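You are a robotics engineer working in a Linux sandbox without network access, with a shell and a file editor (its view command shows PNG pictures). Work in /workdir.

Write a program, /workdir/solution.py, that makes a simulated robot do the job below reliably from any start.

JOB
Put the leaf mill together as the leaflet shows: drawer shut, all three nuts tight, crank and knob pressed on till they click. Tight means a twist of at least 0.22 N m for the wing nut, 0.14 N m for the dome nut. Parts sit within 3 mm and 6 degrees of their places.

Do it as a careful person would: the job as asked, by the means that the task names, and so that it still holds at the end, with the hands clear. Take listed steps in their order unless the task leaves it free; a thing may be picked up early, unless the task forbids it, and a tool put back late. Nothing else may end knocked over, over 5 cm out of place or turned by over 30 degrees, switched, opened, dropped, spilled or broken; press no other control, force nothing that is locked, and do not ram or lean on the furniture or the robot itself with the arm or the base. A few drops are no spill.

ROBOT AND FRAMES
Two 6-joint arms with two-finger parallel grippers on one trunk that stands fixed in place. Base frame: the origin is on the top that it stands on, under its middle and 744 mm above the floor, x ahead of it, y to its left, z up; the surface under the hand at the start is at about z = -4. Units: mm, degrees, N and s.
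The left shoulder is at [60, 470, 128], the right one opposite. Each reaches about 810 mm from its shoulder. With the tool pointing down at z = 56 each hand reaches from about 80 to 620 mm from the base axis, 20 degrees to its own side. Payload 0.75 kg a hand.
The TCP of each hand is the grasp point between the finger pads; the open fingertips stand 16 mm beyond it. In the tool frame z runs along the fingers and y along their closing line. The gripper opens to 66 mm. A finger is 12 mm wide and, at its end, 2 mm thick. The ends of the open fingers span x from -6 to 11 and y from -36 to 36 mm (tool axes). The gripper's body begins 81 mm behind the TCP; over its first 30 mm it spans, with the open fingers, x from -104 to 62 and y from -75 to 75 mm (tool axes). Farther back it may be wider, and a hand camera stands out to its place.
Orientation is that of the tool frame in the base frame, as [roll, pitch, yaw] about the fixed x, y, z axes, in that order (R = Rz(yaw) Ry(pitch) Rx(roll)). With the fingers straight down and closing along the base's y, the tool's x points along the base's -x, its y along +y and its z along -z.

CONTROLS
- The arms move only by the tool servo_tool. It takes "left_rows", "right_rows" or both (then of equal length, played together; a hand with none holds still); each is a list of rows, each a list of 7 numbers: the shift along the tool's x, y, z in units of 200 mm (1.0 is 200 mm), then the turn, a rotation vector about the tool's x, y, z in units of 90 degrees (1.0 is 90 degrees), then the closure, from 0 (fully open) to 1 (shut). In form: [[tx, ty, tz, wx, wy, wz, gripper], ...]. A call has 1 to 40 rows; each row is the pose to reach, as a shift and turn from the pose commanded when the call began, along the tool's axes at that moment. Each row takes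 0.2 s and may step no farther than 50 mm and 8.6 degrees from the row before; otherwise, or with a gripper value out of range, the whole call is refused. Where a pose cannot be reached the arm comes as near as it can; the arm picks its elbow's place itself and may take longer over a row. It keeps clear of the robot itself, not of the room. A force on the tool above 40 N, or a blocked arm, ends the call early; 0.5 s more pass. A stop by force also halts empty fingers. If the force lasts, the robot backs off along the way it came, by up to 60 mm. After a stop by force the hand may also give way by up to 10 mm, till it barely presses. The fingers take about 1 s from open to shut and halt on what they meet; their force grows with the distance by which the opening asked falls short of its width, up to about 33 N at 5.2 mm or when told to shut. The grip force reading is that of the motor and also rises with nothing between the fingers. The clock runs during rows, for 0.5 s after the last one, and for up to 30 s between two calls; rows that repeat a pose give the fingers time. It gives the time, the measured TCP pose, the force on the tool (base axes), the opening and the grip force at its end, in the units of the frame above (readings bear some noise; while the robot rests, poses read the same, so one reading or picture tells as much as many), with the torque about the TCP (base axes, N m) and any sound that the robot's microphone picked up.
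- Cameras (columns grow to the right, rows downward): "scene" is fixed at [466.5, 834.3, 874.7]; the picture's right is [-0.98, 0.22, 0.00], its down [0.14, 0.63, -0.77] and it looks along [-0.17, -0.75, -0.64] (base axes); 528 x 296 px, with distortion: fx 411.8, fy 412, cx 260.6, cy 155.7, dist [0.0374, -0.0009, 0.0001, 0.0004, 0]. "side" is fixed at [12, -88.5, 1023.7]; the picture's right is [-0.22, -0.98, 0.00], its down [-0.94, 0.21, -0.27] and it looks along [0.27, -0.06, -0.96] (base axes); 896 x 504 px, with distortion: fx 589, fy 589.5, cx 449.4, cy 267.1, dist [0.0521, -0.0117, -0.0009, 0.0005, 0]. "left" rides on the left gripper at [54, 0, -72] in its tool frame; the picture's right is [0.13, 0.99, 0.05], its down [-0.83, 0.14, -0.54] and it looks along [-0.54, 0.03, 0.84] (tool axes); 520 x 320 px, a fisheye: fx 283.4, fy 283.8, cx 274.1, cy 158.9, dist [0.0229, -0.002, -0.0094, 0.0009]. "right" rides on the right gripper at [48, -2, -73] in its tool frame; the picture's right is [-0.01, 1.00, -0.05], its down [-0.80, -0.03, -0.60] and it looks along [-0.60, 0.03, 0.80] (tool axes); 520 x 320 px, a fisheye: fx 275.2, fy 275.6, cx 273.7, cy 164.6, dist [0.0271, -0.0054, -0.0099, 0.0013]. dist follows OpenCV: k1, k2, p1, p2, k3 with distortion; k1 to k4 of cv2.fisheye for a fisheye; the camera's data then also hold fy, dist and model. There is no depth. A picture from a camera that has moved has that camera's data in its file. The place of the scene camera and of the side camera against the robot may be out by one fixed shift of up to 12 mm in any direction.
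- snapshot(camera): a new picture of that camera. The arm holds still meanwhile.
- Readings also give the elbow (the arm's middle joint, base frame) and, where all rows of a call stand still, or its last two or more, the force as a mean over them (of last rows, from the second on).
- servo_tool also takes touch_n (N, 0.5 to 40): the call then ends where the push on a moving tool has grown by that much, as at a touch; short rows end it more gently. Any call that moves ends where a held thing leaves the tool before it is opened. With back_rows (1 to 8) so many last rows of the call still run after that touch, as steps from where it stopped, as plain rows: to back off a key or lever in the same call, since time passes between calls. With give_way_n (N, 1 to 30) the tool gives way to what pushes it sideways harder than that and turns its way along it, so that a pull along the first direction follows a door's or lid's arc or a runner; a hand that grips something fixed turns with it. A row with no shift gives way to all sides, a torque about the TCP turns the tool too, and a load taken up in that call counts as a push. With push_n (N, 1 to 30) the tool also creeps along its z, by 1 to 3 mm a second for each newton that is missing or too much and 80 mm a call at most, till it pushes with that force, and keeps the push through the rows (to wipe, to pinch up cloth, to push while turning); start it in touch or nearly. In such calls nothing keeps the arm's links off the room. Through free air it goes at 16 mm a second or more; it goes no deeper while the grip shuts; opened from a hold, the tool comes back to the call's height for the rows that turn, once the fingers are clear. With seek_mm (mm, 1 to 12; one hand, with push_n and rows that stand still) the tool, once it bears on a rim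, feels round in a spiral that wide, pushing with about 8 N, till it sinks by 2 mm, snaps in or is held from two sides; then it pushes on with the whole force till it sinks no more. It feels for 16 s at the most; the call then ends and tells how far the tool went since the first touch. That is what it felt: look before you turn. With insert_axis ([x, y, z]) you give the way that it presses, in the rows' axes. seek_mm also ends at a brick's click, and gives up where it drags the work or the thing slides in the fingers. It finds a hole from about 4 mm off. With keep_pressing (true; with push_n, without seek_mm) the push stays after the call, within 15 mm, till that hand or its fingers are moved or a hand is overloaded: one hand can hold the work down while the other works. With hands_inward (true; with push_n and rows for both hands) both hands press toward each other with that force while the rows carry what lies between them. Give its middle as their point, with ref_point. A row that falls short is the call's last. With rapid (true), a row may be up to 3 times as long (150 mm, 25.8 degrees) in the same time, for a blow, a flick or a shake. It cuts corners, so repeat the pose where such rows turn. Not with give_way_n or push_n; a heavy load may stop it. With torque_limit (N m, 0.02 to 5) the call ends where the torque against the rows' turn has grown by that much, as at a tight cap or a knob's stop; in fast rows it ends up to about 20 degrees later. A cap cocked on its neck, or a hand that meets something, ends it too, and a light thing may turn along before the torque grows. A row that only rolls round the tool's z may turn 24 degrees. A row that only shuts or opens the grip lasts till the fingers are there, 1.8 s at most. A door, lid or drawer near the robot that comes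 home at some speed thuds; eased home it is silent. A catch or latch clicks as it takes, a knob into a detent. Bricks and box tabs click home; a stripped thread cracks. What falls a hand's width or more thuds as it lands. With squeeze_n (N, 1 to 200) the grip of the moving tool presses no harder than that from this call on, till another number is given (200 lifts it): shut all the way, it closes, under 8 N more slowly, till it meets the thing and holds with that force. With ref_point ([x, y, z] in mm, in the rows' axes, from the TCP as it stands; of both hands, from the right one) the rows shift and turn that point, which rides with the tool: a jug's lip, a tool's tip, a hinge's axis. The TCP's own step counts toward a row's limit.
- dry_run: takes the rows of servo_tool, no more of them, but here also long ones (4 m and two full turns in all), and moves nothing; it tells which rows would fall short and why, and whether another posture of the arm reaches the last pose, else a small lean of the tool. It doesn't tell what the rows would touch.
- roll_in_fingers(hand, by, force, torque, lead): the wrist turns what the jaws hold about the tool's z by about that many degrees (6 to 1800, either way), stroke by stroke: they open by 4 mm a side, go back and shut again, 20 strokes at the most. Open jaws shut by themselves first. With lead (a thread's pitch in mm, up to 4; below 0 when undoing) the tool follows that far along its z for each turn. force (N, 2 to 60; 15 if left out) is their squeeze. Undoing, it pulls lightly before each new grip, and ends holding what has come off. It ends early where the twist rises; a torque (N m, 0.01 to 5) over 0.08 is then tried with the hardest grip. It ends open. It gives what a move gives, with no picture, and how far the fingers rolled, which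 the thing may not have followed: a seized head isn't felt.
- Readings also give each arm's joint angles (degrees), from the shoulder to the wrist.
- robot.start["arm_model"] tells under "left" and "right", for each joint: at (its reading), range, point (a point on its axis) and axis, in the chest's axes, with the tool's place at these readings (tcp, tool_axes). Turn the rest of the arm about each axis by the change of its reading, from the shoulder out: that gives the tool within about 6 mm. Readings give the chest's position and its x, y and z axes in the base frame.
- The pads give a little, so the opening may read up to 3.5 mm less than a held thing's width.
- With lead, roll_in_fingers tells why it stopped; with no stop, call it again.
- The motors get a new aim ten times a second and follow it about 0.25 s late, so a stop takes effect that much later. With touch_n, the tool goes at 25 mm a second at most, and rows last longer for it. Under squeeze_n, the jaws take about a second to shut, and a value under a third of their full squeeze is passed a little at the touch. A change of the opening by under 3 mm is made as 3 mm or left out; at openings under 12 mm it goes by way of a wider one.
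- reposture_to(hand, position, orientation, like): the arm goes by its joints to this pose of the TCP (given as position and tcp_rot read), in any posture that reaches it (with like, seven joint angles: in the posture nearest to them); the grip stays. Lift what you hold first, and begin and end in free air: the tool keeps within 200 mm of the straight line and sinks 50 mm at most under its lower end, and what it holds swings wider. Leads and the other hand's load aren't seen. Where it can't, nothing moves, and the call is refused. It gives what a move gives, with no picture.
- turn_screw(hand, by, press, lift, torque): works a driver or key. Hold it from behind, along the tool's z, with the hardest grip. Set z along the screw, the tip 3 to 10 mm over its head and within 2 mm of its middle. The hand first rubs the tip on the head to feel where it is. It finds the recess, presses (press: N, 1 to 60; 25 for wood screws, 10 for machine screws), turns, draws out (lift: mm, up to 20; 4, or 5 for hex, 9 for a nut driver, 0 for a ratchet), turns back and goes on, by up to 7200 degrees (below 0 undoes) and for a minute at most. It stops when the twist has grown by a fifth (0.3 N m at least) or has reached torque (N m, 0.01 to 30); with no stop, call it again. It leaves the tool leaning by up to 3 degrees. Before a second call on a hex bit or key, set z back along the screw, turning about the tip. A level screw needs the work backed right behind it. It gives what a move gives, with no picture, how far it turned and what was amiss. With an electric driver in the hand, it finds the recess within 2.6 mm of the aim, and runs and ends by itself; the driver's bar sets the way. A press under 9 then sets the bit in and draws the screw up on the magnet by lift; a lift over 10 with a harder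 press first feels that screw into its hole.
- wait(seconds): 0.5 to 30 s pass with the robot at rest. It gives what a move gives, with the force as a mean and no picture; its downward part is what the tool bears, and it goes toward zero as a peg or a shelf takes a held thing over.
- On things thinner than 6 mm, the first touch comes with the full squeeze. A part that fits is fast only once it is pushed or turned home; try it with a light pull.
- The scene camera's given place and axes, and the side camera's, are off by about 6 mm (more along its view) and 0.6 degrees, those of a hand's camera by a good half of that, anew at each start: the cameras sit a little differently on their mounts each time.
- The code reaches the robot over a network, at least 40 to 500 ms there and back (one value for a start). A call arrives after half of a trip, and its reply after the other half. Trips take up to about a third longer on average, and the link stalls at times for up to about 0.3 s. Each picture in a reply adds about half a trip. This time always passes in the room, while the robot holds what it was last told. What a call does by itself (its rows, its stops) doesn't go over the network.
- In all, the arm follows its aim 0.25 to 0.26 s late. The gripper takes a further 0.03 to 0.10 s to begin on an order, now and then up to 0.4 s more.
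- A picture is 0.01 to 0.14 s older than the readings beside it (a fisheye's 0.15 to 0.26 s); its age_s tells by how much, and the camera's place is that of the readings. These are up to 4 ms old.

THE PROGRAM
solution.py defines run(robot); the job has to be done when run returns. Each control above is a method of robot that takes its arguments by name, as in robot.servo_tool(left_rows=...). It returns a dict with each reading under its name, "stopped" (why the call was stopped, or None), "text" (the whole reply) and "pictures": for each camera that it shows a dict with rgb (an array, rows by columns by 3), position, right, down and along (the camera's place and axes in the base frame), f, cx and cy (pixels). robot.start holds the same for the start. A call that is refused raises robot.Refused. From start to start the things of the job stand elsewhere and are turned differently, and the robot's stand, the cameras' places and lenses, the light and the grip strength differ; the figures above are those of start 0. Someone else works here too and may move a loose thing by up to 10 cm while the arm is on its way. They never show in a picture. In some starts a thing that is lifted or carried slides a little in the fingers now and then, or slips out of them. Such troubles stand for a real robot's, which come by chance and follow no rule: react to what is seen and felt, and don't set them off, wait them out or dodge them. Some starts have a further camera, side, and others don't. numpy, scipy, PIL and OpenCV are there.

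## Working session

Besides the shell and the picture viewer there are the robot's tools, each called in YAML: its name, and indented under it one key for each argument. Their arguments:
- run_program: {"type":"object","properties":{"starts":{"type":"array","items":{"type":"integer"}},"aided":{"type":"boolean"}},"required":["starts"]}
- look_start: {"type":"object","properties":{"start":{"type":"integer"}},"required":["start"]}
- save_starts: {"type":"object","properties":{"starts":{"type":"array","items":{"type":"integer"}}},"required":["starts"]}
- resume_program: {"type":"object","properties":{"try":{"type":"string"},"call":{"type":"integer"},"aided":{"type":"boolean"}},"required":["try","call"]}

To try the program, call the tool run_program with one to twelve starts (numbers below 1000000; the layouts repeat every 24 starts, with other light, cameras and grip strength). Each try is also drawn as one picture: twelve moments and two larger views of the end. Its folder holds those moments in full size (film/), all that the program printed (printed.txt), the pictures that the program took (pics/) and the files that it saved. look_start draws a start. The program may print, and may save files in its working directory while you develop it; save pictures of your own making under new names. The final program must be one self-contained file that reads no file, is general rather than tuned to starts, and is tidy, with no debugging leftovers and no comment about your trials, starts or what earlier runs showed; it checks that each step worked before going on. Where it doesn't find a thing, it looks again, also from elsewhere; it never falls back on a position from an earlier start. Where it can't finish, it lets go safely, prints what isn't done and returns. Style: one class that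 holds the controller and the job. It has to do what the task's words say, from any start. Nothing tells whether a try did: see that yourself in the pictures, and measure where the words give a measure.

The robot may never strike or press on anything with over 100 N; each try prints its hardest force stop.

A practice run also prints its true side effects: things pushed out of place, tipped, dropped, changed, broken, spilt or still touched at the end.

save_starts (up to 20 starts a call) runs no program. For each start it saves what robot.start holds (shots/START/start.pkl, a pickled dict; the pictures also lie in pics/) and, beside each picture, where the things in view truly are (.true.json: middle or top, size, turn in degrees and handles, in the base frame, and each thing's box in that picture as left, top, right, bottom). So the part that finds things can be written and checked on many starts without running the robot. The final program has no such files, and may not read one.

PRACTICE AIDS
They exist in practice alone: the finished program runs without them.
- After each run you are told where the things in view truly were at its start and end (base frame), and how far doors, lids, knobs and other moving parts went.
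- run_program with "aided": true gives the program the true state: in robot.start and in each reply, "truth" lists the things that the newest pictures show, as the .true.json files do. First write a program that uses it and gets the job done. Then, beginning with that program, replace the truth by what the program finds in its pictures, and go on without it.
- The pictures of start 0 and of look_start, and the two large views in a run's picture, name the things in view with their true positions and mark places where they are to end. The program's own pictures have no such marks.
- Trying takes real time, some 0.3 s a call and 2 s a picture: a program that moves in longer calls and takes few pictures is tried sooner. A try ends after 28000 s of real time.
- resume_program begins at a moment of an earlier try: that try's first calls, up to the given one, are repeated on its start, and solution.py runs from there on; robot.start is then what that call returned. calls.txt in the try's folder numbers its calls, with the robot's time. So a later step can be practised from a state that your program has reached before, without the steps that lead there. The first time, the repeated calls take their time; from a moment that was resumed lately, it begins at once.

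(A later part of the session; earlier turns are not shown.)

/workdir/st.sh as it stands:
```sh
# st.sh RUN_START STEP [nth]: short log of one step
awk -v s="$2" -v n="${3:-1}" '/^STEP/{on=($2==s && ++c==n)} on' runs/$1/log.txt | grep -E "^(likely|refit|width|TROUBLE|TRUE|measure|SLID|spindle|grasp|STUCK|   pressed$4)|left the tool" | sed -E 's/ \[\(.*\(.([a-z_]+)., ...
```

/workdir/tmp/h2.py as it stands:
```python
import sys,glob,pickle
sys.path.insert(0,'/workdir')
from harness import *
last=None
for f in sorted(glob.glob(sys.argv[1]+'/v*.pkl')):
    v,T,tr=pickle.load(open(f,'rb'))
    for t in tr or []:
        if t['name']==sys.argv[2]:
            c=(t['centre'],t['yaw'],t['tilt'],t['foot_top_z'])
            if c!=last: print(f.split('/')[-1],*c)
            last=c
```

```bash
cd /workdir && bash st.sh 046_start63 clamp | head -40; ls runs/046_start63 runs/046_start63/film; python tmp/h2.py runs/046_start63 'mill plate' | tail -12
```

```text
spindle 0.52 tip [0.3 3.23] moved [-0.02 0.27]
TRUE spindle [320, -134, 137] -11 1 [63, 211] mill z [ 63.05 208.86]
      3 grasp clamp plate right -inf []
grasp clamp plate right 20.6 (0, 11)
grasp clamp plate right 18.5 (20, 11)
grasp clamp plate right 14.5 (0, 11)
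grasp clamp plate right -inf []
grasp clamp plate right 20.7 (0, 11)
grasp clamp plate right 16.8 (24, 56.2)
refit clamp plate 0.78 [-0.22 -0.35 0 ]
width clamp plate 9.9 11.2
grasp clamp plate right 16.8 (24, 56.2)
refit clamp plate 0.84 [-0.34 -1.2 0 ]
width clamp plate 57.3 57.0
 #581 1176s r 20 [192.8, -43.6, 217.2] [-176.6, 23.2, -94.2]
TROUBLE the hand was stopped on its way @carry.travel
TROUBLE the clamp plate isn't where it was [('let_go', 2103), ('check_load', 1534)]
      2 likely clamp plate [210 -48]0 [207 -84]0
refit clamp plate 0.88 [-0 0.04 -0 ]
spindle 0.18 tip [-22.37 9.98] moved [-22.67 6.75]
TRUE spindle [279, -129, 123] -18 51 [73, 172] mill z [ 72.9 170.44]
TROUBLE the spindle isn't seen [('mount', 1771)]
spindle 0.18 tip [-22.56 9.95] moved [-0.2 -0.03]
TRUE spindle [279, -129, 123] -18 51 [73, 172] mill z [ 72.9 170.44]
TROUBLE the spindle isn't seen [('mount', 1771)]
spindle 0.18 tip [-11.4 9.12] moved [11.17 -0.83]
TRUE spindle [279, -129, 123] -18 51 [73, 172] mill z [ 72.9 170.44]
TROUBLE the spindle isn't seen [('mount', 1771)]
spindle 0.19 tip [-22.09 10.88] moved [-10.69 1.76]
TRUE spindle [279, -129, 123] -18 51 [73, 172] mill z [ 72.9 170.44]
TROUBLE the spindle isn't seen [('mount', 1771)]
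spindle 0.2 tip [-22.51 9.31] moved [-0.42 -1.57]
TRUE spindle [279, -129, 123] -18 51 [73, 172] mill z [ 72.9 170.44]
TROUBLE the spindle isn't seen [('mount', 1771)]
spindle 0.18 tip [-21.99 11.03] moved [0.52 1.72]
TRUE spindle [279, -129, 123] -18 51 [73, 172] mill z [ 72.9 170.44]
TROUBLE the spindle isn't seen [('mount', 1771)]
spindle 0.17 tip [-21.19 10.55] moved [ 0.79 -0.48]
TRUE spindle [279, -129, 123] -18 51 [73, 172] mill z [ 72.9 170.44]
TROUBLE the spindle isn't seen [('mount', 1771)]
runs/046_start63:
calls.txt
film
film.png
log.txt
pics
printed.txt
search055.pkl
search056.pkl
solution.py
v001_pre.pkl
v001_pre.png
v002_held.pkl
v002_held.png
v003_held.pkl
v003_held.png
v004_seat.pkl
v004_seat.png
v005_seat.pkl
v005_seat.png
v006_pre.pkl
v006_pre.png
v007_held.pkl
v007_held.png
v008_held.pkl
v008_held.png
v009_seat.pkl
v009_seat.png
v010_seat.pkl
v010_seat.png
v011_spin.pkl
v011_spin.png
v012_spin.pkl
v012_spin.png
v013_pre.pkl
v013_pre.png
v014_held.pkl
v014_held.png
v015_held.pkl
v015_held.png
v016_held.pkl
v016_held.png
v017_spin.pkl
v017_spin.png
v018_spin.pkl
v018_spin.png
v019_spin.pkl
v019_spin.png
v020_spin.pkl
v020_spin.png
v021_pre.pkl
v021_pre.png
v022_held.pkl
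v022_held.png
v023_held.pkl
v023_held.png
v024_seat.pkl
v024_seat.png
v025_seat.pkl
v025_seat.png
v026_spin.pkl
v026_spin.png
v027_spin.pkl
v027_spin.png
v028_pre.pkl
v028_pre.png
v029_held.pkl
v029_held.png
v030_held.pkl
v030_held.png
v031_seat.pkl
v031_seat.png
v032_seat.pkl
v032_seat.png
v033_pre.pkl
v033_pre.png
v034_pre.pkl
v034_pre.png
v035_held.pkl
v035_held.png
v036_pre.pkl
v036_pre.png
v037_held.pkl
v037_held.png
v038_held.pkl
v038_held.png
v039_seat.pkl
v039_seat.png
v040_seat.pkl
v040_seat.png
v041_pre.pkl
v041_pre.png
v042_pre.pkl
v042_pre.png
v043_held.pkl
v043_held.png
v044_pre.pkl
v044_pre.png
v045_held.pkl
v045_held.png
v046_held.pkl
v046_held.png
v047_seat.pkl
v047_seat.png
v048_seat.pkl
v048_seat.png
v049_spin.pkl
v049_spin.png
v050_spin.pkl
v050_spin.png
v051_pre.pkl
v051_pre.png
v052_held.pkl
v052_held.png
v053_pre.pkl
v053_pre.png
v054_held.pkl
v054_held.png
v057_pre.pkl
v057_pre.png
v058_pre.pkl
v058_pre.png
v059_pre.pkl
v059_pre.png
v060_spin.pkl
v060_spin.png
v061_spin.pkl
v061_spin.png
v062_spin.pkl
v062_spin.png
v063_spin.pkl
v063_spin.png
v064_spin.pkl
v064_spin.png
v065_spin.pkl
v065_spin.png
v066_spin.pkl
v066_spin.png
v067_spin.pkl
v067_spin.png
v068_spin.pkl
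v068_spin.png
v069_spin.pkl
v069_spin.png
v070_spin.pkl
v070_spin.png
v071_spin.pkl
v071_spin.png
v072_spin.pkl
v072_spin.png
v073_spin.pkl
v073_spin.png
v074_spin.pkl
v074_spin.png
v075_spin.pkl
v075_spin.png
v076_spin.pkl
v076_spin.png
v077_spin.pkl
v077_spin.png
v078_spin.pkl
v078_spin.png
v079_spin.pkl
v079_spin.png
v080_spin.pkl
v080_spin.png
v081_spin.pkl
v081_spin.png
v082_spin.pkl
v082_spin.png
v083_spin.pkl
v083_spin.png
v084_spin.pkl
v084_spin.png
v085_spin.pkl
v085_spin.png
v086_spin.pkl
v086_spin.png
v087_spin.pkl
v087_spin.png

runs/046_start63/film:
00_0s.png
01_42s.png
02_84s.png
03_144s.png
04_238s.png
05_345s.png
06_478s.png
07_665s.png
08_870s.png
09_1076s.png
10_1286s.png
11_1490s.png
```

```bash
cd /workdir && awk '/^STEP clamp/{on=1} on' runs/046_start63/log.txt | grep -v "^grasp\|miss" | grep -n "" | sed -n '30,75p' | cut -c1-200; cat tmp/h2.py; sed -n 1,200p harness.py | head -120
```

```text
30:  #573 1163s r 8  [211.1, -35.5, 46.1] [-177.4, -0.9, -93.5] F [-0.2, 0.5, -0.8] Tz 0.02 o 20.9 0.0 
31:  #574 1166s r 10  [185.8, -38.7, 50.4] [-177.7, 23.5, -91.8] F [0.1, 4.0, -0.5] Tz 0.0 o 64.5 0.0 
32:refit clamp plate 0.84 [-0.34 -1.2   0.  ]
33:  #576 1168s r 8  [185.7, -39.7, 31.0] [-177.4, 23.6, -91.8] F [-0.4, 0.1, 1.5] Tz 0.03 o 64.5 0.0 
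34:  #577 1170s r 6  [185.1, -39.7, 19.5] [-177.4, 23.5, -91.6] F [-0.1, 0.2, 0.8] Tz 0.04 o 64.5 0.0 
35:  #578 1171s r 2  [185.0, -39.7, 19.3] [-177.5, 23.5, -91.9] F [0.3, -2.4, 7.6] Tz 0.13 o 57.3 32.5 
36:width clamp plate 57.3 57.0
37:  #579 1173s r 8  [185.7, -41.3, 36.7] [-177.5, 23.2, -92.3] F [0.6, 0.6, -3.8] Tz -0.02 o 57.3 32.9 
38:grip clamp plate 0.67 0.67 0.5 -0.0 [ 0.46 -0.37 -0.08] [-0.04  0.03 -0.2 ]
39:   tip true tilt 0 est 0.3 dz 0.2
40:  #581 1176s r 20  [192.8, -43.6, 217.2] [-176.6, 23.2, -94.2] F [0.0, 1.2, -1.6] Tz 0.01 o 17.1 0.0 ['heard: thud', 'stopped in row 9 (right hand): the held thing left the tool; the commanded pose
41:TROUBLE the hand was stopped on its way [('mount', 1772), ('bring', 1696), ('carry', 1142), ('travel', 1126)]
42:Trouble: the hand was stopped on its way.
43:TROUBLE the clamp plate isn't where it was [('let_go', 2103), ('check_load', 1534)]
44:Trouble: the clamp plate isn't where it was.
45:  #582 1177s r 2  [193.2, -43.9, 217.8] [-176.4, 23.2, -94.1] F [0.3, 0.3, -0.7] Tz 0.02 o 27.7 0.1 
46:  #583 1179s r 7  [193.2, -43.3, 236.6] [-176.5, 23.1, -94.1] F [-0.4, -0.7, -0.9] Tz -0.03 o 27.7 0.0 
47:  #584 1184s r 20  [170.1, -180.1, 115.6] [-176.9, 9.3, -97.9] F [0.2, 0.4, 1.7] Tz 0.02 o 27.7 0.1 
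48:  #585 1185s r 2  [169.3, -180.0, 115.3] [-177.1, 9.3, -98.0] F [-0.2, 0.2, 1.7] Tz 0.0 o 65.7 0.1 
49:  #587 1190s r 20  [269.1, -39.2, 246.5] [-178.8, -3.8, -8.3] F [-1.7, -4.0, -2.9] Tz 0.03 o 65.7 0.0 
50:  #588 1193s r 13  [302.9, -1.7, 136.5] [177.3, -2.4, 20.2] F [-0.1, 0.3, 1.4] Tz 0.0 o 65.7 0.1 
51:  #590 1198s r 20  [214.3, -17.5, 256.0] [175.8, 3.1, -72.2] F [2.2, 5.3, 1.8] Tz 0.01 o 65.7 0.0 
52:  #591 1203s r 20  [121.0, -43.3, 198.6] [-178.8, -16.5, 179.6] F [1.4, 3.8, 1.6] Tz 0.02 o 65.7 0.0 
53:  #592 1204s r 3  [121.2, -43.2, 195.2] [-178.9, -16.4, 179.9] F [0.9, 2.7, 0.6] Tz 0.04 o 65.7 0.1 
54:  #594 1209s r 20  [169.1, 64.5, 232.3] [177.0, -9.0, 99.3] F [0.0, 1.7, 0.0] Tz 0.05 o 65.7 0.0 
55:  #595 1210s r 5  [171.0, 76.1, 206.9] [177.1, -8.7, 99.5] F [-0.8, -1.6, 0.1] Tz -0.01 o 65.7 0.1 
56:likely clamp plate [210. -48.]0 [207. -84.]0
57:  #597 1240s r 20  [173.9, -110.6, 209.0] [-177.3, 1.8, -125.0] F [1.2, 3.5, 0.4] Tz 0.0 o 65.7 0.0 
58:  #598 1243s r 11  [170.9, -120.2, 104.1] [-176.8, 1.1, -118.3] F [-0.3, 0.4, 1.5] Tz 0.0 o 65.7 0.0 
59:  #600 1248s r 20  [195.3, 35.2, 105.5] [177.2, 1.3, 105.5] F [-0.3, -4.5, -1.4] Tz 0.02 o 65.7 0.1 
60:  #601 1249s r 5  [195.5, 39.8, 102.8] [177.0, 1.1, 100.6] F [0.1, -0.7, 0.1] Tz 0.04 o 65.7 0.1 
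61:  #603 1254s r 20  [231.2, 17.1, 117.5] [-175.9, 6.2, -138.7] F [1.6, 4.8, -0.1] Tz -0.01 o 65.7 0.0 
62:  #604 1259s r 20  [270.5, -17.6, 118.7] [-179.1, -12.5, 8.3] F [1.2, 3.5, -0.5] Tz 0.0 o 65.7 0.1 
63:  #605 1260s r 6  [273.5, -21.5, 117.6] [178.1, -12.5, 21.3] F [1.7, 4.3, 0.5] Tz -0.03 o 65.7 0.1 
64:likely clamp plate [210. -48.]0 [207. -84.]0
65:refit clamp plate 0.88 [-0.    0.04 -0.  ]
66:  #607 1286s r 20  [302.1, -106.2, 250.1] [-173.9, -3.7, -64.2] F [1.8, 3.5, 0.8] Tz -0.01 o 65.7 0.0 
67:  #608 1289s r 14  [306.6, -165.0, 231.6] [-176.5, -0.1, -120.0] F [1.7, 3.6, 1.0] Tz 0.03 o 65.7 0.1 
68:  #610 1294s r 20  [354.2, -124.6, 232.3] [177.2, -2.5, 14.5] F [-1.7, -2.7, -2.0] Tz 0.01 o 65.7 0.0 
69:  #611 1295s r 5  [355.2, -124.6, 233.1] [177.0, -2.3, 19.7] F [-2.1, -3.0, -1.6] Tz 0.01 o 65.7 0.1 
70:  #613 1300s r 20  [308.5, -162.4, 233.1] [-176.6, -0.6, -115.2] F [3.6, 3.5, 1.7] Tz -0.01 o 65.7 0.0 
71:  #614 1302s r 5  [306.0, -164.5, 231.8] [-176.6, -0.4, -120.2] F [2.9, 2.8, 0.5] Tz 0.0 o 65.7 0.1 
72:  #616 1307s r 20  [353.5, -125.7, 232.9] [177.1, -2.4, 14.4] F [-2.5, -2.8, -0.8] Tz -0.01 o 65.7 0.0 
73:  #617 1308s r 5  [356.4, -123.4, 232.0] [176.9, -2.1, 19.6] F [-2.1, -2.7, -2.1] Tz 0.05 o 65.7 0.0 
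74:spindle 0.18 tip [-22.37   9.98] moved [-22.67   6.75]
75:TRUE spindle [279.0, -129.0, 123.0] -18.0 51 [73.0, 172.0] mill z [ 72.9  170.44]
import sys,glob,pickle
sys.path.insert(0,'/workdir')
from harness import *
last=None
for f in sorted(glob.glob(sys.argv[1]+'/v*.pkl')):
    v,T,tr=pickle.load(open(f,'rb'))
    for t in tr or []:
        if t['name']==sys.argv[2]:
            c=(t['centre'],t['yaw'],t['tilt'],t['foot_top_z'])
            if c!=last: print(f.split('/')[-1],*c)
            last=c
import os; os.environ['OPENBLAS_NUM_THREADS']='1'
from lib import *
import traceback
class Rob:
    def __init__(s,r): s.drop=s.m=None;s.r=r;s.start=r.start;s.Refused=r.Refused;s.n=0;s.truth=r.start.get('truth');s.t=r.start.get('time_s',0);s.last=r.start
    def __getattr__(s,k):
        f=getattr(s.r,k)
        def g(**a):
            cut=False
            if k=='servo_tool' and s.drop is not None and s.m and (arm:=next((x for x in s.m.arms if x.load and x.name+'_rows' in a),None)):
                R=a[arm.name+'_rows']
                if s.drop<len(R): a[arm.name+'_rows']=R[:s.drop]+[x[:6]+[0.] for x in (R[s.drop:]+R[-1:]*3)[:3]];s.drop=None;cut=True
                else: s.drop-=len(R)
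            r=f(**a);s.n+=1
            if cut:
                r=dict(r,stopped='left',text=r['text']+'\nDROPPED left the tool');r[arm.name+'_opening']=0
            if r.get('truth'): s.truth=r['truth']
            if 'time_s' in r and k!='snapshot':
                s.t=r['time_s'];s.last=r;h='left' if 'left_rows' in a or a.get('hand')=='left' else 'right'
                ex=[l for l in r['text'].split('\n') if not l.startswith(('left','right','chest','time_s','stops so far'))]
                op={x:y for x,y in a.items() if 'rows' not in x}
                print(f"  #{s.n} {s.t:.0f}s {h[0]}",k if k!='servo_tool' else len(a[h+'_rows']),op or '',r[h+'_position'],r[h+'_tcp_rot'],'F',r[h+'_ft_force'],'Tz',r[h+'_wrist_torque'][2],'o',r[h+'_opening'],r[h+'_gripper_force'],ex or r['stopped'] or '')
            return r
        return g
def slim(v): return SimpleNamespace(**{k:x for k,x in vars(v).items() if k not in('edges','clear')})
def fat(v): v.edges=edge_field(v.rgb);v.clear=clear_of_fingers(v,v.opening);return v
def startno(): return int(os.getcwd().split('start')[-1].split('_')[0].split('/')[0])
NM={'crank knob':'knob','powder drawer':'drawer','copper hopper':'hopper'}
class Dev(MillBuilder):
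    k=0
    def show(s,view,things,tag,crop=True):
        things=things if isinstance(things,list) else [things];s.k+=1
        im=overlay(view,[(t,t.pose) for t in things],k=3,pad=30,crop=crop)
        im=fitsize(im,400,300);cv2.putText(im,f'{s.k} {tag}',(3,14),0,.5,(255,255,0));cv2.imwrite(f'v{s.k:03d}_{tag}.png',im[...,::-1])
        pickle.dump((slim2(view),[(t.name,t.pose,t.scale) for t in things+s.things],s.robot.truth),open(f'v{s.k:03d}_{tag}.pkl','wb'))
    def check_grip(s,arm,*a,**k):
        r=super().check_grip(arm,*a,**k);t=arm.load
        for x in s.robot.truth or []:
            if t and NM.get(x['name'],x['name'])==t.name and length(x['centre']-t.pose[:3,3])<60: print('   tip true tilt',x['tilt'],'est',round(float(arccos(t.pose[2,2])),1),'dz',round(x['foot_top_z'][0]-s.z0-(apply(t.pose,t.form.points*t.scale)[:,2].min()-s.table),1))
        return r
    def likely_poses(s,thing,chart,views,*rests):
        if s.steps[0].thing:
            s.k+=1;pickle.dump(([slim2(v) for v in views],[(t.name,t.pose,t.scale,t.on_mill) for t in s.things],[t is thing for t in s.things].index(True),s.table,s.robot.truth),open(f'search{s.k:03d}.pkl','wb'))
        return super().likely_poses(thing,chart,views,*rests)
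    def locked(s,f,*a):
        import fcntl,ctypes
        with open('/workdir/tmp/lock','w') as l:
            fcntl.flock(l,fcntl.LOCK_EX);r=f(*a);ctypes.CDLL(None).malloc_trim(0);return r
    def calibrate(s,*a): return s.locked(super().calibrate,*a)
    def chart_things(s,*a): return s.locked(super().chart_things,*a)
    def tell(s,*names):
        for t in s.robot.truth or []:
            if NM.get(t['name'],t['name']) in names: print('TRUE',t['name'],t['centre'],t['yaw'],t['tilt'],t['foot_top_z'],'mill z',(np.array(t['foot_top_z'])-s.z0)/s.scale)
    def save(s,tag):
        s.robot.wait(seconds=.5);__import__('ctypes').CDLL(None).malloc_trim(0)
        d={k:v for k,v in vars(s).items() if k not in('robot','views','forms')}
        for t in s.things: t.form=t.kind=None
        os.makedirs('/workdir/state',exist_ok=True)
        pickle.dump((d,s.robot.n),open(f'/workdir/state/{startno()}_{s.robot.t:.1f}_{tag}.pkl','wb'))
        for t in s.things: t.form,t.kind=s.forms[t.name],KINDS[t.name]
        print('SAVED',tag,'call',s.robot.n,s.robot.t)
    def load(s):
        import glob
        if not s.robot.t: s.z0=np.median([t['foot_top_z'][0] for t in s.robot.truth or [{'foot_top_z':[0]}]]);return None
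        f=min(glob.glob(f'/workdir/state/{startno()}_*'),key=lambda f:(abs(float(f.split('_')[1])-s.robot.t),-os.path.getmtime(f)))
        d,s.robot.n=pickle.load(open(f,'rb'));vars(s).update(d);print('LOADED',f,s.robot.t)
        for t in s.things: t.form,t.kind=s.forms[t.name],KINDS[t.name]
        s.note(s.robot.start);return f.split('_')[2][:-4]
def slim2(v):
    v=slim(v);v.arm=SimpleNamespace(**{k:x for k,x in vars(v.arm).items() if k!='load'});return v
_F={}
def loadv(f):
    if not _F:_F.update(build_forms())
    v,T,tr=pickle.load(open(f,'rb'));v=fat(v);v.tool=tool_poses(v.arm.name,v.joints[None],v.arm.errors)[0]
    return v,[SimpleNamespace(name=n,pose=p,scale=s,form=_F[n],kind=KINDS[n]) for n,p,s in T],tr
def fresh(m):
    for s,n in zip(m.steps,STEPS): vars(s).update({k:v for k,v in vars(n).items() if k not in('thing','tries','snug')})
```

View /workdir/runs/046_start63/film.png

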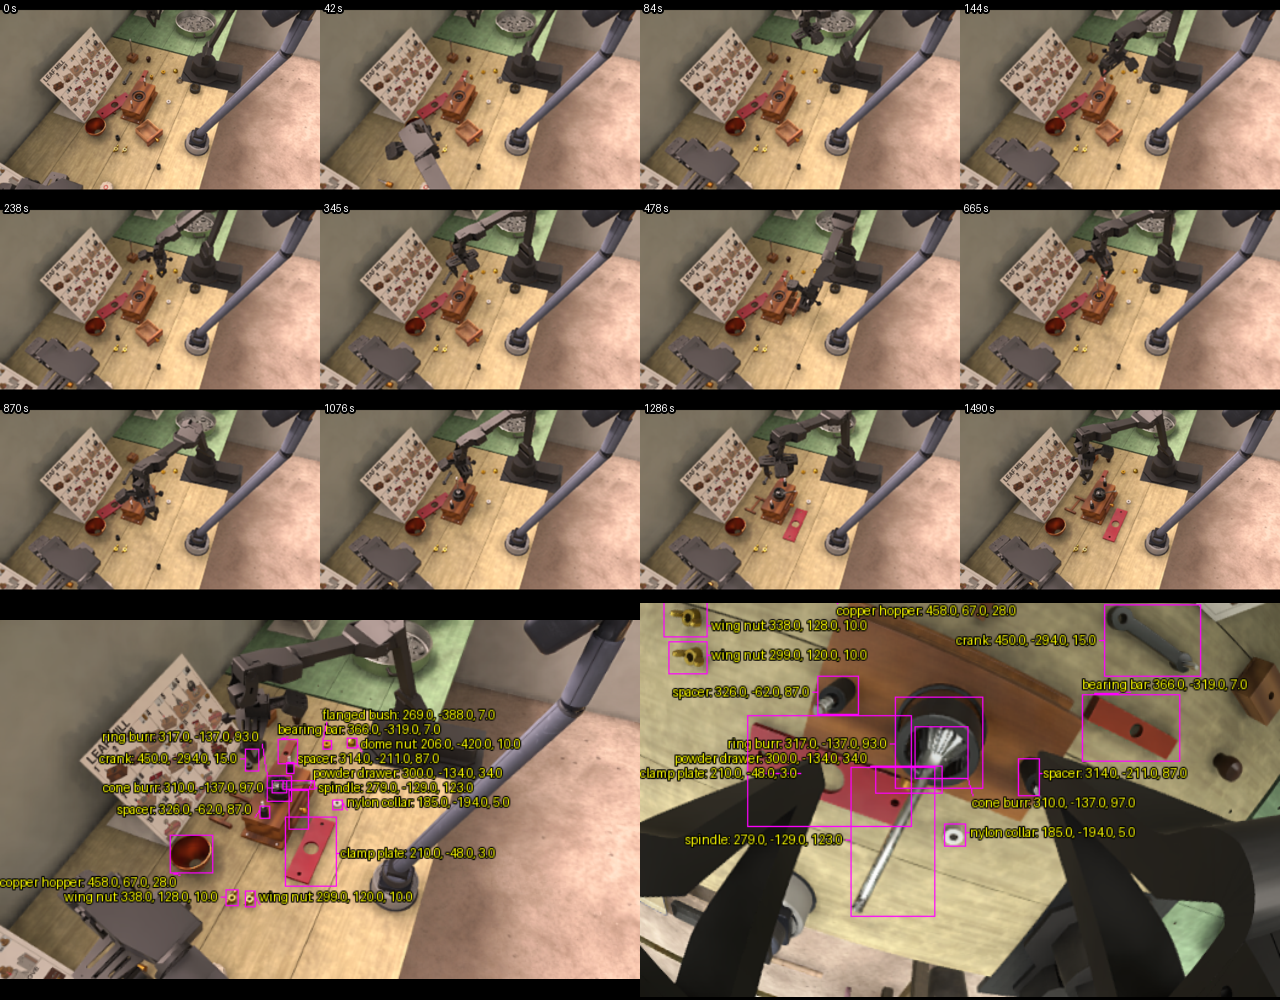

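```bash
cd /workdir && python tmp/h2.py runs/046_start63 'spindle' | tail -6; python tmp/h2.py runs/046_start63 'clamp plate' | tail -8; awk '/^STEP clamp/{on=1} on' runs/046_start63/log.txt | grep -v "^grasp\|miss" | grep -n "" | sed -n '10,31p' | cut -c1-200
```

```text
v016_held.pkl [321.0, -136.0, 168.0] -12.0 0 [95.0, 242.0]
v017_spin.pkl [319.0, -136.0, 137.0] -12.0 0 [63.0, 210.0]
v024_seat.pkl [320.0, -134.0, 137.0] -11.0 1 [63.0, 211.0]
v053_pre.pkl [278.0, -124.0, 119.0] -9.0 55 [73.0, 165.0]
v054_held.pkl [278.0, -124.0, 119.0] -10.0 55 [73.0, 165.0]
v057_pre.pkl [279.0, -129.0, 123.0] -18.0 51 [73.0, 172.0]
v001_pre.pkl [437.0, -91.0, 15.0] 60.0 0 [11.0, 19.0]
v052_held.pkl [436.0, -92.0, 31.0] 61.0 0 [27.0, 36.0]
v053_pre.pkl [189.0, -41.0, 3.0] 85.0 0 [-1.0, 7.0]
v054_held.pkl [190.0, -43.0, 21.0] 85.0 0 [16.0, 25.0]
v057_pre.pkl [210.0, -48.0, 3.0] 86.0 0 [-1.0, 7.0]
10:  #553 1122s r 4  [328.4, -39.0, 164.3] [178.2, -3.4, 0.2] F [3.4, 4.0, 0.8] Tz -0.02 o 65.7 0.1 
11:  #555 1127s r 20  [199.3, -27.1, 194.5] [171.8, -3.1, -109.9] F [0.9, 4.4, 1.5] Tz 0.01 o 65.7 0.0 
12:  #556 1130s r 14  [119.7, -39.0, 194.3] [-178.8, -16.5, 179.7] F [0.9, 3.0, 1.6] Tz 0.03 o 65.7 0.1 
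13:  #558 1135s r 20  [458.4, -102.8, 98.6] [-176.4, -1.1, -119.3] F [0.5, 0.3, 1.0] Tz 0.0 o 21.4 0.1 
14:  #559 1137s r 5  [462.2, -99.3, 60.2] [-176.4, -1.2, -119.1] F [0.6, -0.1, 1.1] Tz -0.01 o 21.4 0.0 
15:refit clamp plate 0.78 [-0.22 -0.35  0.  ]
16:  #561 1139s r 8  [459.7, -96.6, 41.4] [-176.8, -0.8, -118.8] F [-0.7, 0.1, 1.1] Tz 0.0 o 21.4 0.0 
17:  #562 1140s r 3  [460.2, -99.0, 39.7] [-176.3, -1.1, -118.8] F [3.5, 3.2, -1.2] Tz -0.01 o 21.4 0.2 
18:  #563 1142s r 3  [459.9, -97.0, 42.2] [-176.7, -0.6, -118.9] F [-0.3, 0.8, -2.1] Tz -0.01 o 21.4 0.1 
19:  #564 1144s r 7  [459.7, -97.7, 28.7] [-176.6, -0.7, -118.8] F [0.1, 0.4, 1.1] Tz -0.06 o 21.4 0.1 
20:  #565 1145s r 2  [459.6, -98.5, 26.8] [-176.5, -1.0, -118.8] F [-2.5, -2.1, 1.8] Tz 0.0 o 9.9 32.6 
21:width clamp plate 9.9 11.2
22:  #566 1147s r 8  [459.1, -99.3, 43.2] [-176.6, -1.3, -118.9] F [1.0, 0.6, -4.4] Tz 0.03 o 9.9 32.9 
23:grip clamp plate 0.64 0.64 -0.1 0.2 [-0.05  0.03  0.14] [ 0.21 -0.32 -0.26]
24:   tip true tilt 0 est 0.1 dz -0.9
25:  #568 1152s r 20  [218.5, -38.2, 236.8] [-176.9, -1.3, -96.2] F [1.7, 4.8, -1.3] Tz 0.0 o 9.9 33.0 
26:  #569 1155s r 13  [215.1, -35.4, 35.6] [-177.0, -1.0, -93.7] F [-0.3, 0.9, 2.0] Tz -0.01 o 9.9 32.9 
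27:  #570 1157s r 7  [214.5, -36.3, 19.8] [-177.1, -1.1, -93.5] F [0.9, 1.1, 1.5] Tz -0.04 o 9.9 32.6 
28:  #571 1160s r 8  [214.5, -36.1, 16.5] [-177.1, -1.0, -93.5] F [-1.3, -2.5, 14.6] Tz -0.08 o 9.9 32.8 
29:  #572 1161s r 2  [210.4, -35.7, 15.9] [-177.5, -1.0, -93.3] F [-3.2, -6.2, 13.2] Tz -0.1 o 20.3 0.1 
30:  #573 1163s r 8  [211.1, -35.5, 46.1] [-177.4, -0.9, -93.5] F [-0.2, 0.5, -0.8] Tz 0.02 o 20.9 0.0 
31:  #574 1166s r 10  [185.8, -38.7, 50.4] [-177.7, 23.5, -91.8] F [0.1, 4.0, -0.5] Tz 0.0 o 64.5 0.0 
```

```bash
cd /workdir && bash st.sh 046_start80 crank | grep -v ^grasp | head -70
```

```text
spindle 0.43 tip [0.22 0.62] moved [-0.12 0.59]
TRUE spindle [328, -105, 120] -30 180 [52, 189] mill z [ 63.29 207.8 ]
refit crank 0.65 [-0.36 0.18 0 ]
width crank 18.6 19.7
 pressed 5 [ 0.1 0.2 -0 ]
 pressed 10 [-0.1 -0.2 -0.2]
 pressed 8 12.6 [-0.9 0.6 0.4]
 pressed 15 16.7 [-1 0.3 0.3]
 pressed 21 21.7 [-1.1 0.2 0.2]
 pressed 26 30.2 [-1.2 0.1 0.1]
 pressed 30 27.1 [-1 0 0.3]
 pressed 33 37.7 [-1 0.1 0.1]
measure crank 0.46 0.46 [ -0.65 -0.96 185.55] 1.2 tilt 5.2
TRUE crank [328, -144, 179] -88 5 [160, 199] mill z [177.21 218.35]
TROUBLE the crank isn't home [('mount', 1785)]
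width crank 18.6 19.7
 pressed 5 [-0.1 -0.9 -0.5]
 pressed 10 [-0.3 -0.7 -0.8]
 pressed 8 14.1 [1 0.1 0.6]
 pressed 15 18.4 [ 0.7 -0 0.6]
 pressed 21 27 [ 0.6 -0.2 0.4]
 pressed 26 28.5 [-0.1 0.1 0.3]
 pressed 30 32.6 [-0.1 0.3 0.2]
measure crank 0.43 0.46 [ 0.52 -1.63 185.43] -1.8 tilt 5.6
TRUE crank [327, -145, 179] -92 6 [159, 199] mill z [176.15 218.35]
TROUBLE the crank isn't home [('mount', 1785)]
width crank 12.2 13.3
 pressed 5 [ 2.1 -1.7 1.1]
 pressed 10 [ 2.6 -3.8 0.2]
 pressed 8 13.4 [0.7 1.1 0.7]
 pressed 15 16.8 [0.4 1 0.7]
 pressed 21 24 [0.4 0.8 0.5]
 pressed 26 30.5 [0 0.9 0.3]
 pressed 30 27.2 [-0.3 0.6 0.3]
measure crank 0.44 0.44 [ 2.12 -3.13 185.57] -1.3 tilt 6.5
TRUE crank [329, -147, 178] -91 7 [158, 199] mill z [175.1 218.35]
TROUBLE the crank isn't home [('mount', 1785)]
width crank 12.2 13.3
 pressed 5 [-0.1 -0.6 -1.8]
 pressed 10 [-0.4 -1.2 -2.9]
 pressed 8 13.3 [-0.3 0.7 0.4]
 pressed 15 20.3 [-0.4 0.4 0.3]
 pressed 21 21.9 [-0.7 0.4 0.3]
 pressed 26 30.1 [-0.7 0.3 0.2]
 pressed 30 33.5 [-0.8 0.2 0.1]
measure crank 0.45 0.43 [ 0.63 -1.69 185.61] -1.9 tilt 6.4
TRUE crank [328, -145, 179] -91 7 [158, 199] mill z [175.1 218.35]
TROUBLE the crank isn't home [('mount', 1785)]
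width crank 18.6 19.7
 pressed 5 [-0.5 -0.1 -0.1]
 pressed 10 [-0.7 -0.2 -0.1]
 pressed 8 14.1 [0 1 0.7]
 pressed 15 17.8 [-0.4 0.7 0.6]
 pressed 21 27.1 [-0.5 0.6 0.3]
 pressed 26 27.8 [-0.7 0.5 0.3]
 pressed 30 31.2 [-0.9 0.4 0.2]
 pressed 33 39.2 [-1 0.4 0.1]
measure crank 0.46 0.46 [ -0.98 -1.8 185.52] -1 tilt 6.1
TRUE crank [327, -145, 179] -90 6 [159, 199] mill z [176.15 218.35]
TROUBLE the crank isn't home [('mount', 1785)]
width crank 18.6 19.7
 pressed 5 [ 0 -0.3 0.2]
 pressed 10 [-0.1 -0.6 0 ]
 pressed 8 12.6 [0.2 1.1 0.6]
 pressed 15 18.4 [-0.2 0.9 0.4]
 pressed 21 21.9 [-0.4 0.9 0.4]
 pressed 26 26 [-0.7 0.8 0.3]
 pressed 30 35 [-1.1 0.7 0.1]
measure crank 0.44 0.44 [ -0.67 -2.84 185.41] -0.1 tilt 6.2
TRUE crank [327, -146, 179] -90 7 [158, 199] mill z [175.1 218.35]
```

```bash
cd /workdir && bash st.sh 046_start86 dome | grep -v ^grasp | head -70
```

```text
measure crank 0.45 0.48 [ -0.3 -2.04 184.41] 0.4 tilt 1.0
TRUE crank [327, -198, 189] -94 1 [172, 205] mill z [183.16 216.55]
measure crank 0.45 0.49 [ 1.09 2.25 184.46] -179.8 tilt 1.2
TRUE crank [334, -117, 189] 86 1 [172, 205] mill z [183.16 216.55]
spindle 0.44 tip [1.47 2.6 ] moved [-0.05 0.07]
TRUE spindle [331, -156, 125] 132 1 [53, 196] mill z [ 62.74 207.44]
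refit dome nut 0.74 [-0.27 -0.81 0 ]
width dome nut 25.1 25.5
TRUE bearing bar [331, -156, 146] 86 0 [139, 154] mill z [149.76 164.94]
TRUE crank [336, -116, 188] 85 2 [171, 206] mill z [182.14 217.56]
TRUE dome nut [333, -154, 202] -161 2 [191, 212] mill z [202.38 223.63]
TRUE bearing bar [330, -156, 146] 86 0 [139, 154] mill z [149.76 164.94]
TRUE crank [335, -116, 188] 83 2 [172, 205] mill z [183.16 216.55]
TRUE dome nut [330, -153, 201] -40 2 [190, 211] mill z [201.37 222.62]
TRUE bearing bar [332, -155, 146] 86 0 [139, 154] mill z [149.76 164.94]
TRUE crank [336, -115, 188] 84 2 [171, 206] mill z [182.14 217.56]
TRUE dome nut [332, -153, 200] 83 2 [189, 211] mill z [200.36 222.62]
TRUE bearing bar [331, -156, 146] 86 0 [139, 154] mill z [149.76 164.94]
TRUE crank [336, -116, 189] 83 2 [172, 205] mill z [183.16 216.55]
TRUE dome nut [331, -154, 199] -158 2 [189, 210] mill z [200.36 221.61]
TRUE bearing bar [332, -155, 146] 86 0 [139, 154] mill z [149.76 164.94]
TRUE crank [336, -115, 188] 83 2 [171, 206] mill z [182.14 217.56]
TRUE dome nut [332, -153, 198] -36 2 [188, 209] mill z [199.35 220.6 ]
TRUE bearing bar [331, -156, 146] 86 0 [139, 154] mill z [149.76 164.94]
TRUE crank [336, -116, 189] 83 1 [172, 205] mill z [183.16 216.55]
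TRUE dome nut [331, -154, 198] 85 1 [187, 208] mill z [198.33 219.59]
TRUE bearing bar [331, -156, 146] 86 0 [139, 154] mill z [149.76 164.94]
TRUE crank [336, -116, 189] 83 1 [172, 205] mill z [183.16 216.55]
TRUE dome nut [331, -154, 197] -156 1 [186, 207] mill z [197.32 218.57]
TRUE bearing bar [331, -156, 146] 86 0 [139, 154] mill z [149.76 164.94]
TRUE crank [336, -116, 189] 83 2 [172, 205] mill z [183.16 216.55]
TRUE dome nut [331, -154, 196] -33 2 [186, 206] mill z [197.32 217.56]
TRUE bearing bar [329, -155, 146] 88 0 [139, 154] mill z [149.76 164.94]
TRUE crank [337, -115, 188] 76 2 [171, 206] mill z [182.14 217.56]
TRUE dome nut [328, -152, 196] -83 2 [185, 206] mill z [196.31 217.56]
TRUE bearing bar [333, -158, 146] 86 0 [139, 154] mill z [149.76 164.94]
TRUE crank [303, -182, 190] -143 2 [174, 206] mill z [185.18 217.56]
TRUE dome nut [334, -160, 196] 57 2 [185, 206] mill z [196.31 217.56]
TRUE bearing bar [330, -156, 146] 86 0 [139, 154] mill z [149.76 164.94]
TRUE crank [328, -116, 189] 92 1 [172, 205] mill z [183.16 216.55]
TRUE dome nut [329, -154, 196] -67 1 [186, 206] mill z [197.32 217.56]
TRUE bearing bar [332, -157, 146] 84 0 [139, 154] mill z [149.76 164.94]
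TRUE crank [301, -180, 190] -144 1 [174, 206] mill z [185.18 217.56]
TRUE dome nut [332, -158, 196] 56 1 [186, 206] mill z [197.32 217.56]
TRUE bearing bar [331, -155, 146] 84 0 [139, 154] mill z [149.76 164.94]
TRUE crank [327, -115, 188] 95 2 [171, 206] mill z [182.14 217.56]
TRUE dome nut [331, -153, 196] -64 2 [185, 206] mill z [196.31 217.56]
TRUE bearing bar [330, -157, 146] 84 0 [139, 154] mill z [149.76 164.94]
TRUE crank [297, -179, 189] -145 1 [173, 205] mill z [184.17 216.55]
TRUE dome nut [329, -158, 196] 55 0 [186, 206] mill z [197.32 217.56]
TRUE bearing bar [332, -157, 146] 83 0 [139, 154] mill z [149.76 164.94]
TRUE crank [371, -165, 188] -11 2 [171, 205] mill z [182.14 216.55]
TRUE dome nut [334, -158, 196] -170 2 [185, 206] mill z [196.31 217.56]
TRUE bearing bar [330, -155, 146] 82 0 [139, 154] mill z [149.76 164.94]
TRUE crank [319, -117, 189] 107 2 [172, 205] mill z [183.16 216.55]
TRUE dome nut [330, -154, 196] -52 2 [185, 206] mill z [196.31 217.56]
TRUE bearing bar [328, -155, 146] 83 0 [139, 154] mill z [149.76 164.94]
TRUE crank [329, -115, 188] 86 2 [171, 206] mill z [182.14 217.56]
TRUE dome nut [327, -153, 196] -73 2 [185, 206] mill z [196.31 217.56]
TRUE bearing bar [333, -157, 146] 80 0 [139, 154] mill z [149.76 164.94]
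TRUE crank [301, -180, 190] -145 1 [174, 206] mill z [185.18 217.56]
TRUE dome nut [333, -158, 196] 56 1 [186, 206] mill z [197.32 217.56]
TRUE bearing bar [333, -157, 146] 80 0 [139, 154] mill z [149.76 164.94]
TRUE crank [371, -173, 188] -23 2 [170, 206] mill z [181.13 217.56]
TRUE dome nut [335, -158, 196] 178 2 [185, 206] mill z [196.31 217.56]
TRUE bearing bar [329, -154, 146] 78 0 [139, 154] mill z [149.76 164.94]
TRUE crank [323, -114, 188] 98 2 [171, 206] mill z [182.14 217.56]
TRUE dome nut [328, -152, 196] -61 2 [185, 206] mill z [196.31 217.56]
TRUE bearing bar [332, -158, 146] 76 0 [139, 154] mill z [149.76 164.94]
TRUE crank [302, -182, 190] -143 1 [174, 206] mill z [185.18 217.56]
```

```bash
cd /workdir && awk '/^STEP dome/{on=1} on' runs/046_start86/log.txt | grep -v "^grasp\|miss" | grep -n "" | grep -E " l |left sees" | head -20 | cut -c1-200; ls runs/046_start86/*fork*.png; ls runs/046_start86/*dome*.png | head -12;  awk '/^STEP dome/{on=1} on' runs/046_start86/log.txt | grep -v "^grasp\|miss" | grep -n "" | grep -E "twist|torque_limit" | head -50 | cut -c1-220
```

```text
26:  #1159 2847s l 20  [336.8, -67.2, 310.2] [177.8, 69.6, 81.4] F [-2.2, 2.4, -0.6] Tz -0.09 o 49.8 0.1 
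27:  #1160 2850s l 9  [337.8, -72.4, 231.1] [176.1, 70.9, 79.7] F [0.5, -0.4, 0.2] Tz -0.07 o 49.8 0.1 
28:left sees 0.3319466566420464 [0.74 4.38 0.93] [-49.96  23.66  82.32 -78.91  44.06  94.9 ]
29:  #1162 2854s l 12  [338.5, -68.8, 188.2] [176.3, 71.6, 80.1] F [0.1, -0.9, 0.1] Tz -0.07 o 49.8 0.1 
30:  #1163 2855s l 2  [339.0, -68.5, 186.8] [176.4, 71.4, 80.5] F [0.2, -0.4, 0.5] Tz -0.09 o 21.8 0.1 
660:  #1568 3783s l 2  [361.6, -57.9, 187.6] [176.3, 71.9, 83.0] F [0.6, -0.6, 0.0] Tz -0.01 o 46.9 0.1 
661:  #1569 3786s l 10  [381.1, -44.9, 239.6] [173.3, 72.4, 82.6] F [0.6, -0.8, -1.5] Tz -0.02 o 46.9 0.1 
662:  #1570 3791s l 20  [323.1, 315.5, 302.8] [-171.0, 6.4, 141.9] F [1.4, -2.3, 1.9] Tz -0.01 o 46.9 0.1 
663:  #1571 3794s l 8  [294.1, 383.3, 310.5] [-179.3, -2.1, 158.1] F [2.0, -0.6, 1.0] Tz -0.03 o 46.9 0.1 
696:  #1602 3876s l 20  [334.9, -76.0, 308.6] [173.7, 68.8, 77.0] F [-2.2, 2.0, -0.3] Tz -0.06 o 49.8 0.2 
697:  #1603 3878s l 8  [335.4, -76.6, 227.9] [174.0, 69.1, 77.4] F [1.2, -1.1, 1.5] Tz -0.05 o 49.8 0.0 
698:left sees 0.27194239676596604 [0.18 2.81 2.27] [-50.7   24.13  81.07 -75.66  43.48  92.72]
699:  #1605 3882s l 11  [335.2, -74.4, 189.8] [174.2, 69.8, 77.5] F [0.2, 0.2, 0.6] Tz -0.03 o 49.8 0.0 
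700:  #1606 3884s l 2  [335.6, -74.2, 189.0] [174.3, 69.6, 77.7] F [0.5, -1.1, -0.1] Tz -0.04 o 21.8 0.1 
826:  #1681 4042s l 2  [345.5, -69.8, 188.6] [173.5, 69.6, 78.1] F [-1.2, -0.3, 0.2] Tz 0.07 o 46.9 0.1 
827:  #1682 4044s l 10  [353.3, -65.2, 239.3] [170.6, 69.6, 76.3] F [1.1, -1.3, -1.4] Tz 0.04 o 46.9 0.1 
828:  #1683 4049s l 20  [316.6, 335.1, 305.3] [-173.7, 3.7, 145.9] F [2.5, -0.6, 1.7] Tz 0.0 o 46.9 0.1 
829:  #1684 4052s l 7  [294.2, 383.7, 310.5] [-179.6, -2.1, 158.1] F [1.7, -1.2, 1.5] Tz 0.03 o 46.9 0.1 
886:  #1737 4188s l 20  [334.1, -76.4, 308.8] [175.2, 68.6, 79.4] F [-2.7, 2.4, -1.1] Tz -0.06 o 49.8 0.0 
887:  #1738 4190s l 8  [334.0, -77.7, 232.3] [175.3, 69.1, 79.5] F [0.4, 0.4, 1.2] Tz -0.1 o 49.8 0.2 
runs/046_start86/v137_fork.png
runs/046_start86/v138_fork.png
runs/046_start86/v177_fork.png
runs/046_start86/v178_fork.png
runs/046_start86/v198_fork.png
runs/046_start86/v199_fork.png
runs/046_start86/v142_dome.png
runs/046_start86/v143_dome.png
runs/046_start86/v144_dome.png
runs/046_start86/v145_dome.png
runs/046_start86/v146_dome.png
runs/046_start86/v147_dome.png
runs/046_start86/v148_dome.png
runs/046_start86/v149_dome.png
runs/046_start86/v150_dome.png
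runs/046_start86/v151_dome.png
runs/046_start86/v152_dome.png
runs/046_start86/v153_dome.png
53:  #1183 2901s r 18 {'torque_limit': 0.14} [334.4, -156.2, 211.4] [178.8, 2.0, 124.3] F [0.9, 2.4, -1.9] Tz 0.06 o 25.1 33.0 
64:  #1192 2922s r 18 {'torque_limit': 0.14} [334.5, -149.9, 212.4] [-177.5, -0.4, -111.5] F [-0.9, -1.8, -0.5] Tz 0.05 o 26.1 33.0 
65:  #1193 2929s r 18 {'torque_limit': 0.14} [335.8, -156.9, 212.1] [179.4, 2.3, 138.6] F [0.1, -0.1, -0.6] Tz 0.02 o 26.1 33.3 
66:  #1194 2931s r 7 {'torque_limit': 0.14} [333.4, -155.7, 212.2] [178.5, 1.9, 118.5] F [1.5, 1.4, 0.8] Tz 0.03 o 26.1 33.0 
76:  #1202 2951s r 18 {'torque_limit': 0.14} [333.7, -149.2, 212.1] [-177.7, -0.3, -111.7] F [-1.1, -1.6, 0.7] Tz 0.05 o 25.4 33.0 
77:  #1203 2956s r 18 {'torque_limit': 0.14} [335.5, -156.3, 211.6] [179.3, 2.3, 138.4] F [1.5, 0.5, -0.2] Tz 0.05 o 25.1 33.0 
78:  #1204 2958s r 7 {'torque_limit': 0.14} [333.4, -155.6, 211.9] [178.4, 1.9, 118.6] F [0.2, 1.8, 1.7] Tz 0.05 o 25.1 32.6 
89:  #1213 2980s r 18 {'torque_limit': 0.14} [334.8, -150.1, 210.8] [-177.5, -0.2, -111.6] F [-1.4, -2.3, -0.5] Tz 0.04 o 26.1 32.4 
90:  #1214 2984s r 18 {'torque_limit': 0.14} [335.9, -156.2, 210.5] [179.3, 2.1, 138.7] F [1.4, 2.0, 0.7] Tz 0.02 o 25.7 33.6 
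91:  #1215 2986s r 7 {'torque_limit': 0.14} [333.8, -155.9, 210.6] [178.4, 1.9, 118.5] F [2.7, 3.1, 0.5] Tz 0.03 o 25.7 33.3 
101:  #1223 3006s r 18 {'torque_limit': 0.14} [334.3, -149.6, 210.1] [-177.6, -0.3, -111.3] F [-2.4, -2.9, -0.7] Tz 0.01 o 26.1 33.1 
102:  #1224 3014s r 18 {'torque_limit': 0.14} [335.7, -156.3, 209.8] [179.3, 2.2, 138.9] F [3.9, 1.9, 3.3] Tz 0.0 o 26.1 33.0 
103:  #1225 3016s r 7 {'torque_limit': 0.14} [333.6, -156.3, 209.8] [178.5, 2.0, 118.6] F [3.5, 3.0, 2.4] Tz 0.03 o 26.1 32.9 
113:  #1233 3038s r 18 {'torque_limit': 0.14} [333.9, -150.4, 209.3] [-177.8, -0.4, -111.6] F [-0.5, -2.4, 0.7] Tz 0.02 o 25.1 33.1 
114:  #1234 3042s r 18 {'torque_limit': 0.14} [335.0, -156.8, 208.8] [179.4, 2.4, 138.3] F [2.6, 2.1, 2.2] Tz 0.07 o 25.1 32.8 
115:  #1235 3045s r 7 {'torque_limit': 0.14} [332.9, -156.0, 208.7] [178.5, 1.9, 118.7] F [2.0, 1.5, 0.5] Tz 0.02 o 25.1 33.4 
124:  #1242 3063s r 18 {'torque_limit': 0.14} [334.1, -150.5, 208.8] [-177.4, -0.4, -111.9] F [-2.2, -1.9, 1.0] Tz 0.03 o 26.1 33.0 
125:  #1243 3067s r 18 {'torque_limit': 0.14} [335.2, -156.5, 208.3] [179.4, 2.3, 138.1] F [2.3, 2.3, 0.8] Tz 0.08 o 26.1 33.3 
126:  #1244 3070s r 7 {'torque_limit': 0.14} [333.0, -155.8, 208.2] [178.6, 1.9, 118.7] F [2.7, 2.9, 2.5] Tz 0.01 o 26.1 33.0 
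135:  #1251 3088s r 18 {'torque_limit': 0.14} [333.9, -150.5, 207.4] [-177.6, -0.4, -111.6] F [-2.2, -2.7, -1.0] Tz 0.04 o 26.1 33.6 
136:  #1252 3092s r 18 {'torque_limit': 0.14} [334.6, -156.6, 207.2] [179.4, 2.3, 138.3] F [0.5, -0.4, -0.3] Tz -0.01 o 25.7 32.7 
137:  #1253 3095s r 7 {'torque_limit': 0.14} [332.8, -156.0, 207.1] [178.5, 1.8, 118.5] F [2.0, 1.5, 1.7] Tz 0.05 o 25.7 33.4 
146:  #1260 3112s r 18 {'torque_limit': 0.14} [326.6, -146.7, 206.6] [-179.0, -2.1, -51.6] F [0.2, -0.4, 0.3] Tz 0.0 o 25.4 33.5 ['stopped in row 8 (right hand): the torque grew by the amount asked; the commanded pose is
155:   twist 125 0.11
157:   twist 120 0.08
159:   twist 116 0.16
161:   twist 112 0.22
163:   twist 107 0.12
165:   twist 101 -0.03
167:   twist 95 0.0
169:   twist 90 0.0
171:   twist 84 0.01
173:   twist 79 0.02
175:   twist 73 -0.03
177:   twist 68 0.06
179:   twist 62 0.0
181:   twist 57 0.0
183:   twist 51 0.03
185:   twist 46 0.01
187:   twist 41 -0.01
189:   twist 36 0.03
191:   twist 30 -0.02
193:   twist 24 0.02
195:   twist 19 0.04
197:   twist 13 -0.03
199:   twist 8 0.0
201:   twist 2 0.04
203:   twist -3 0.01
205:   twist -9 0.06
207:   twist -14 0.0
```

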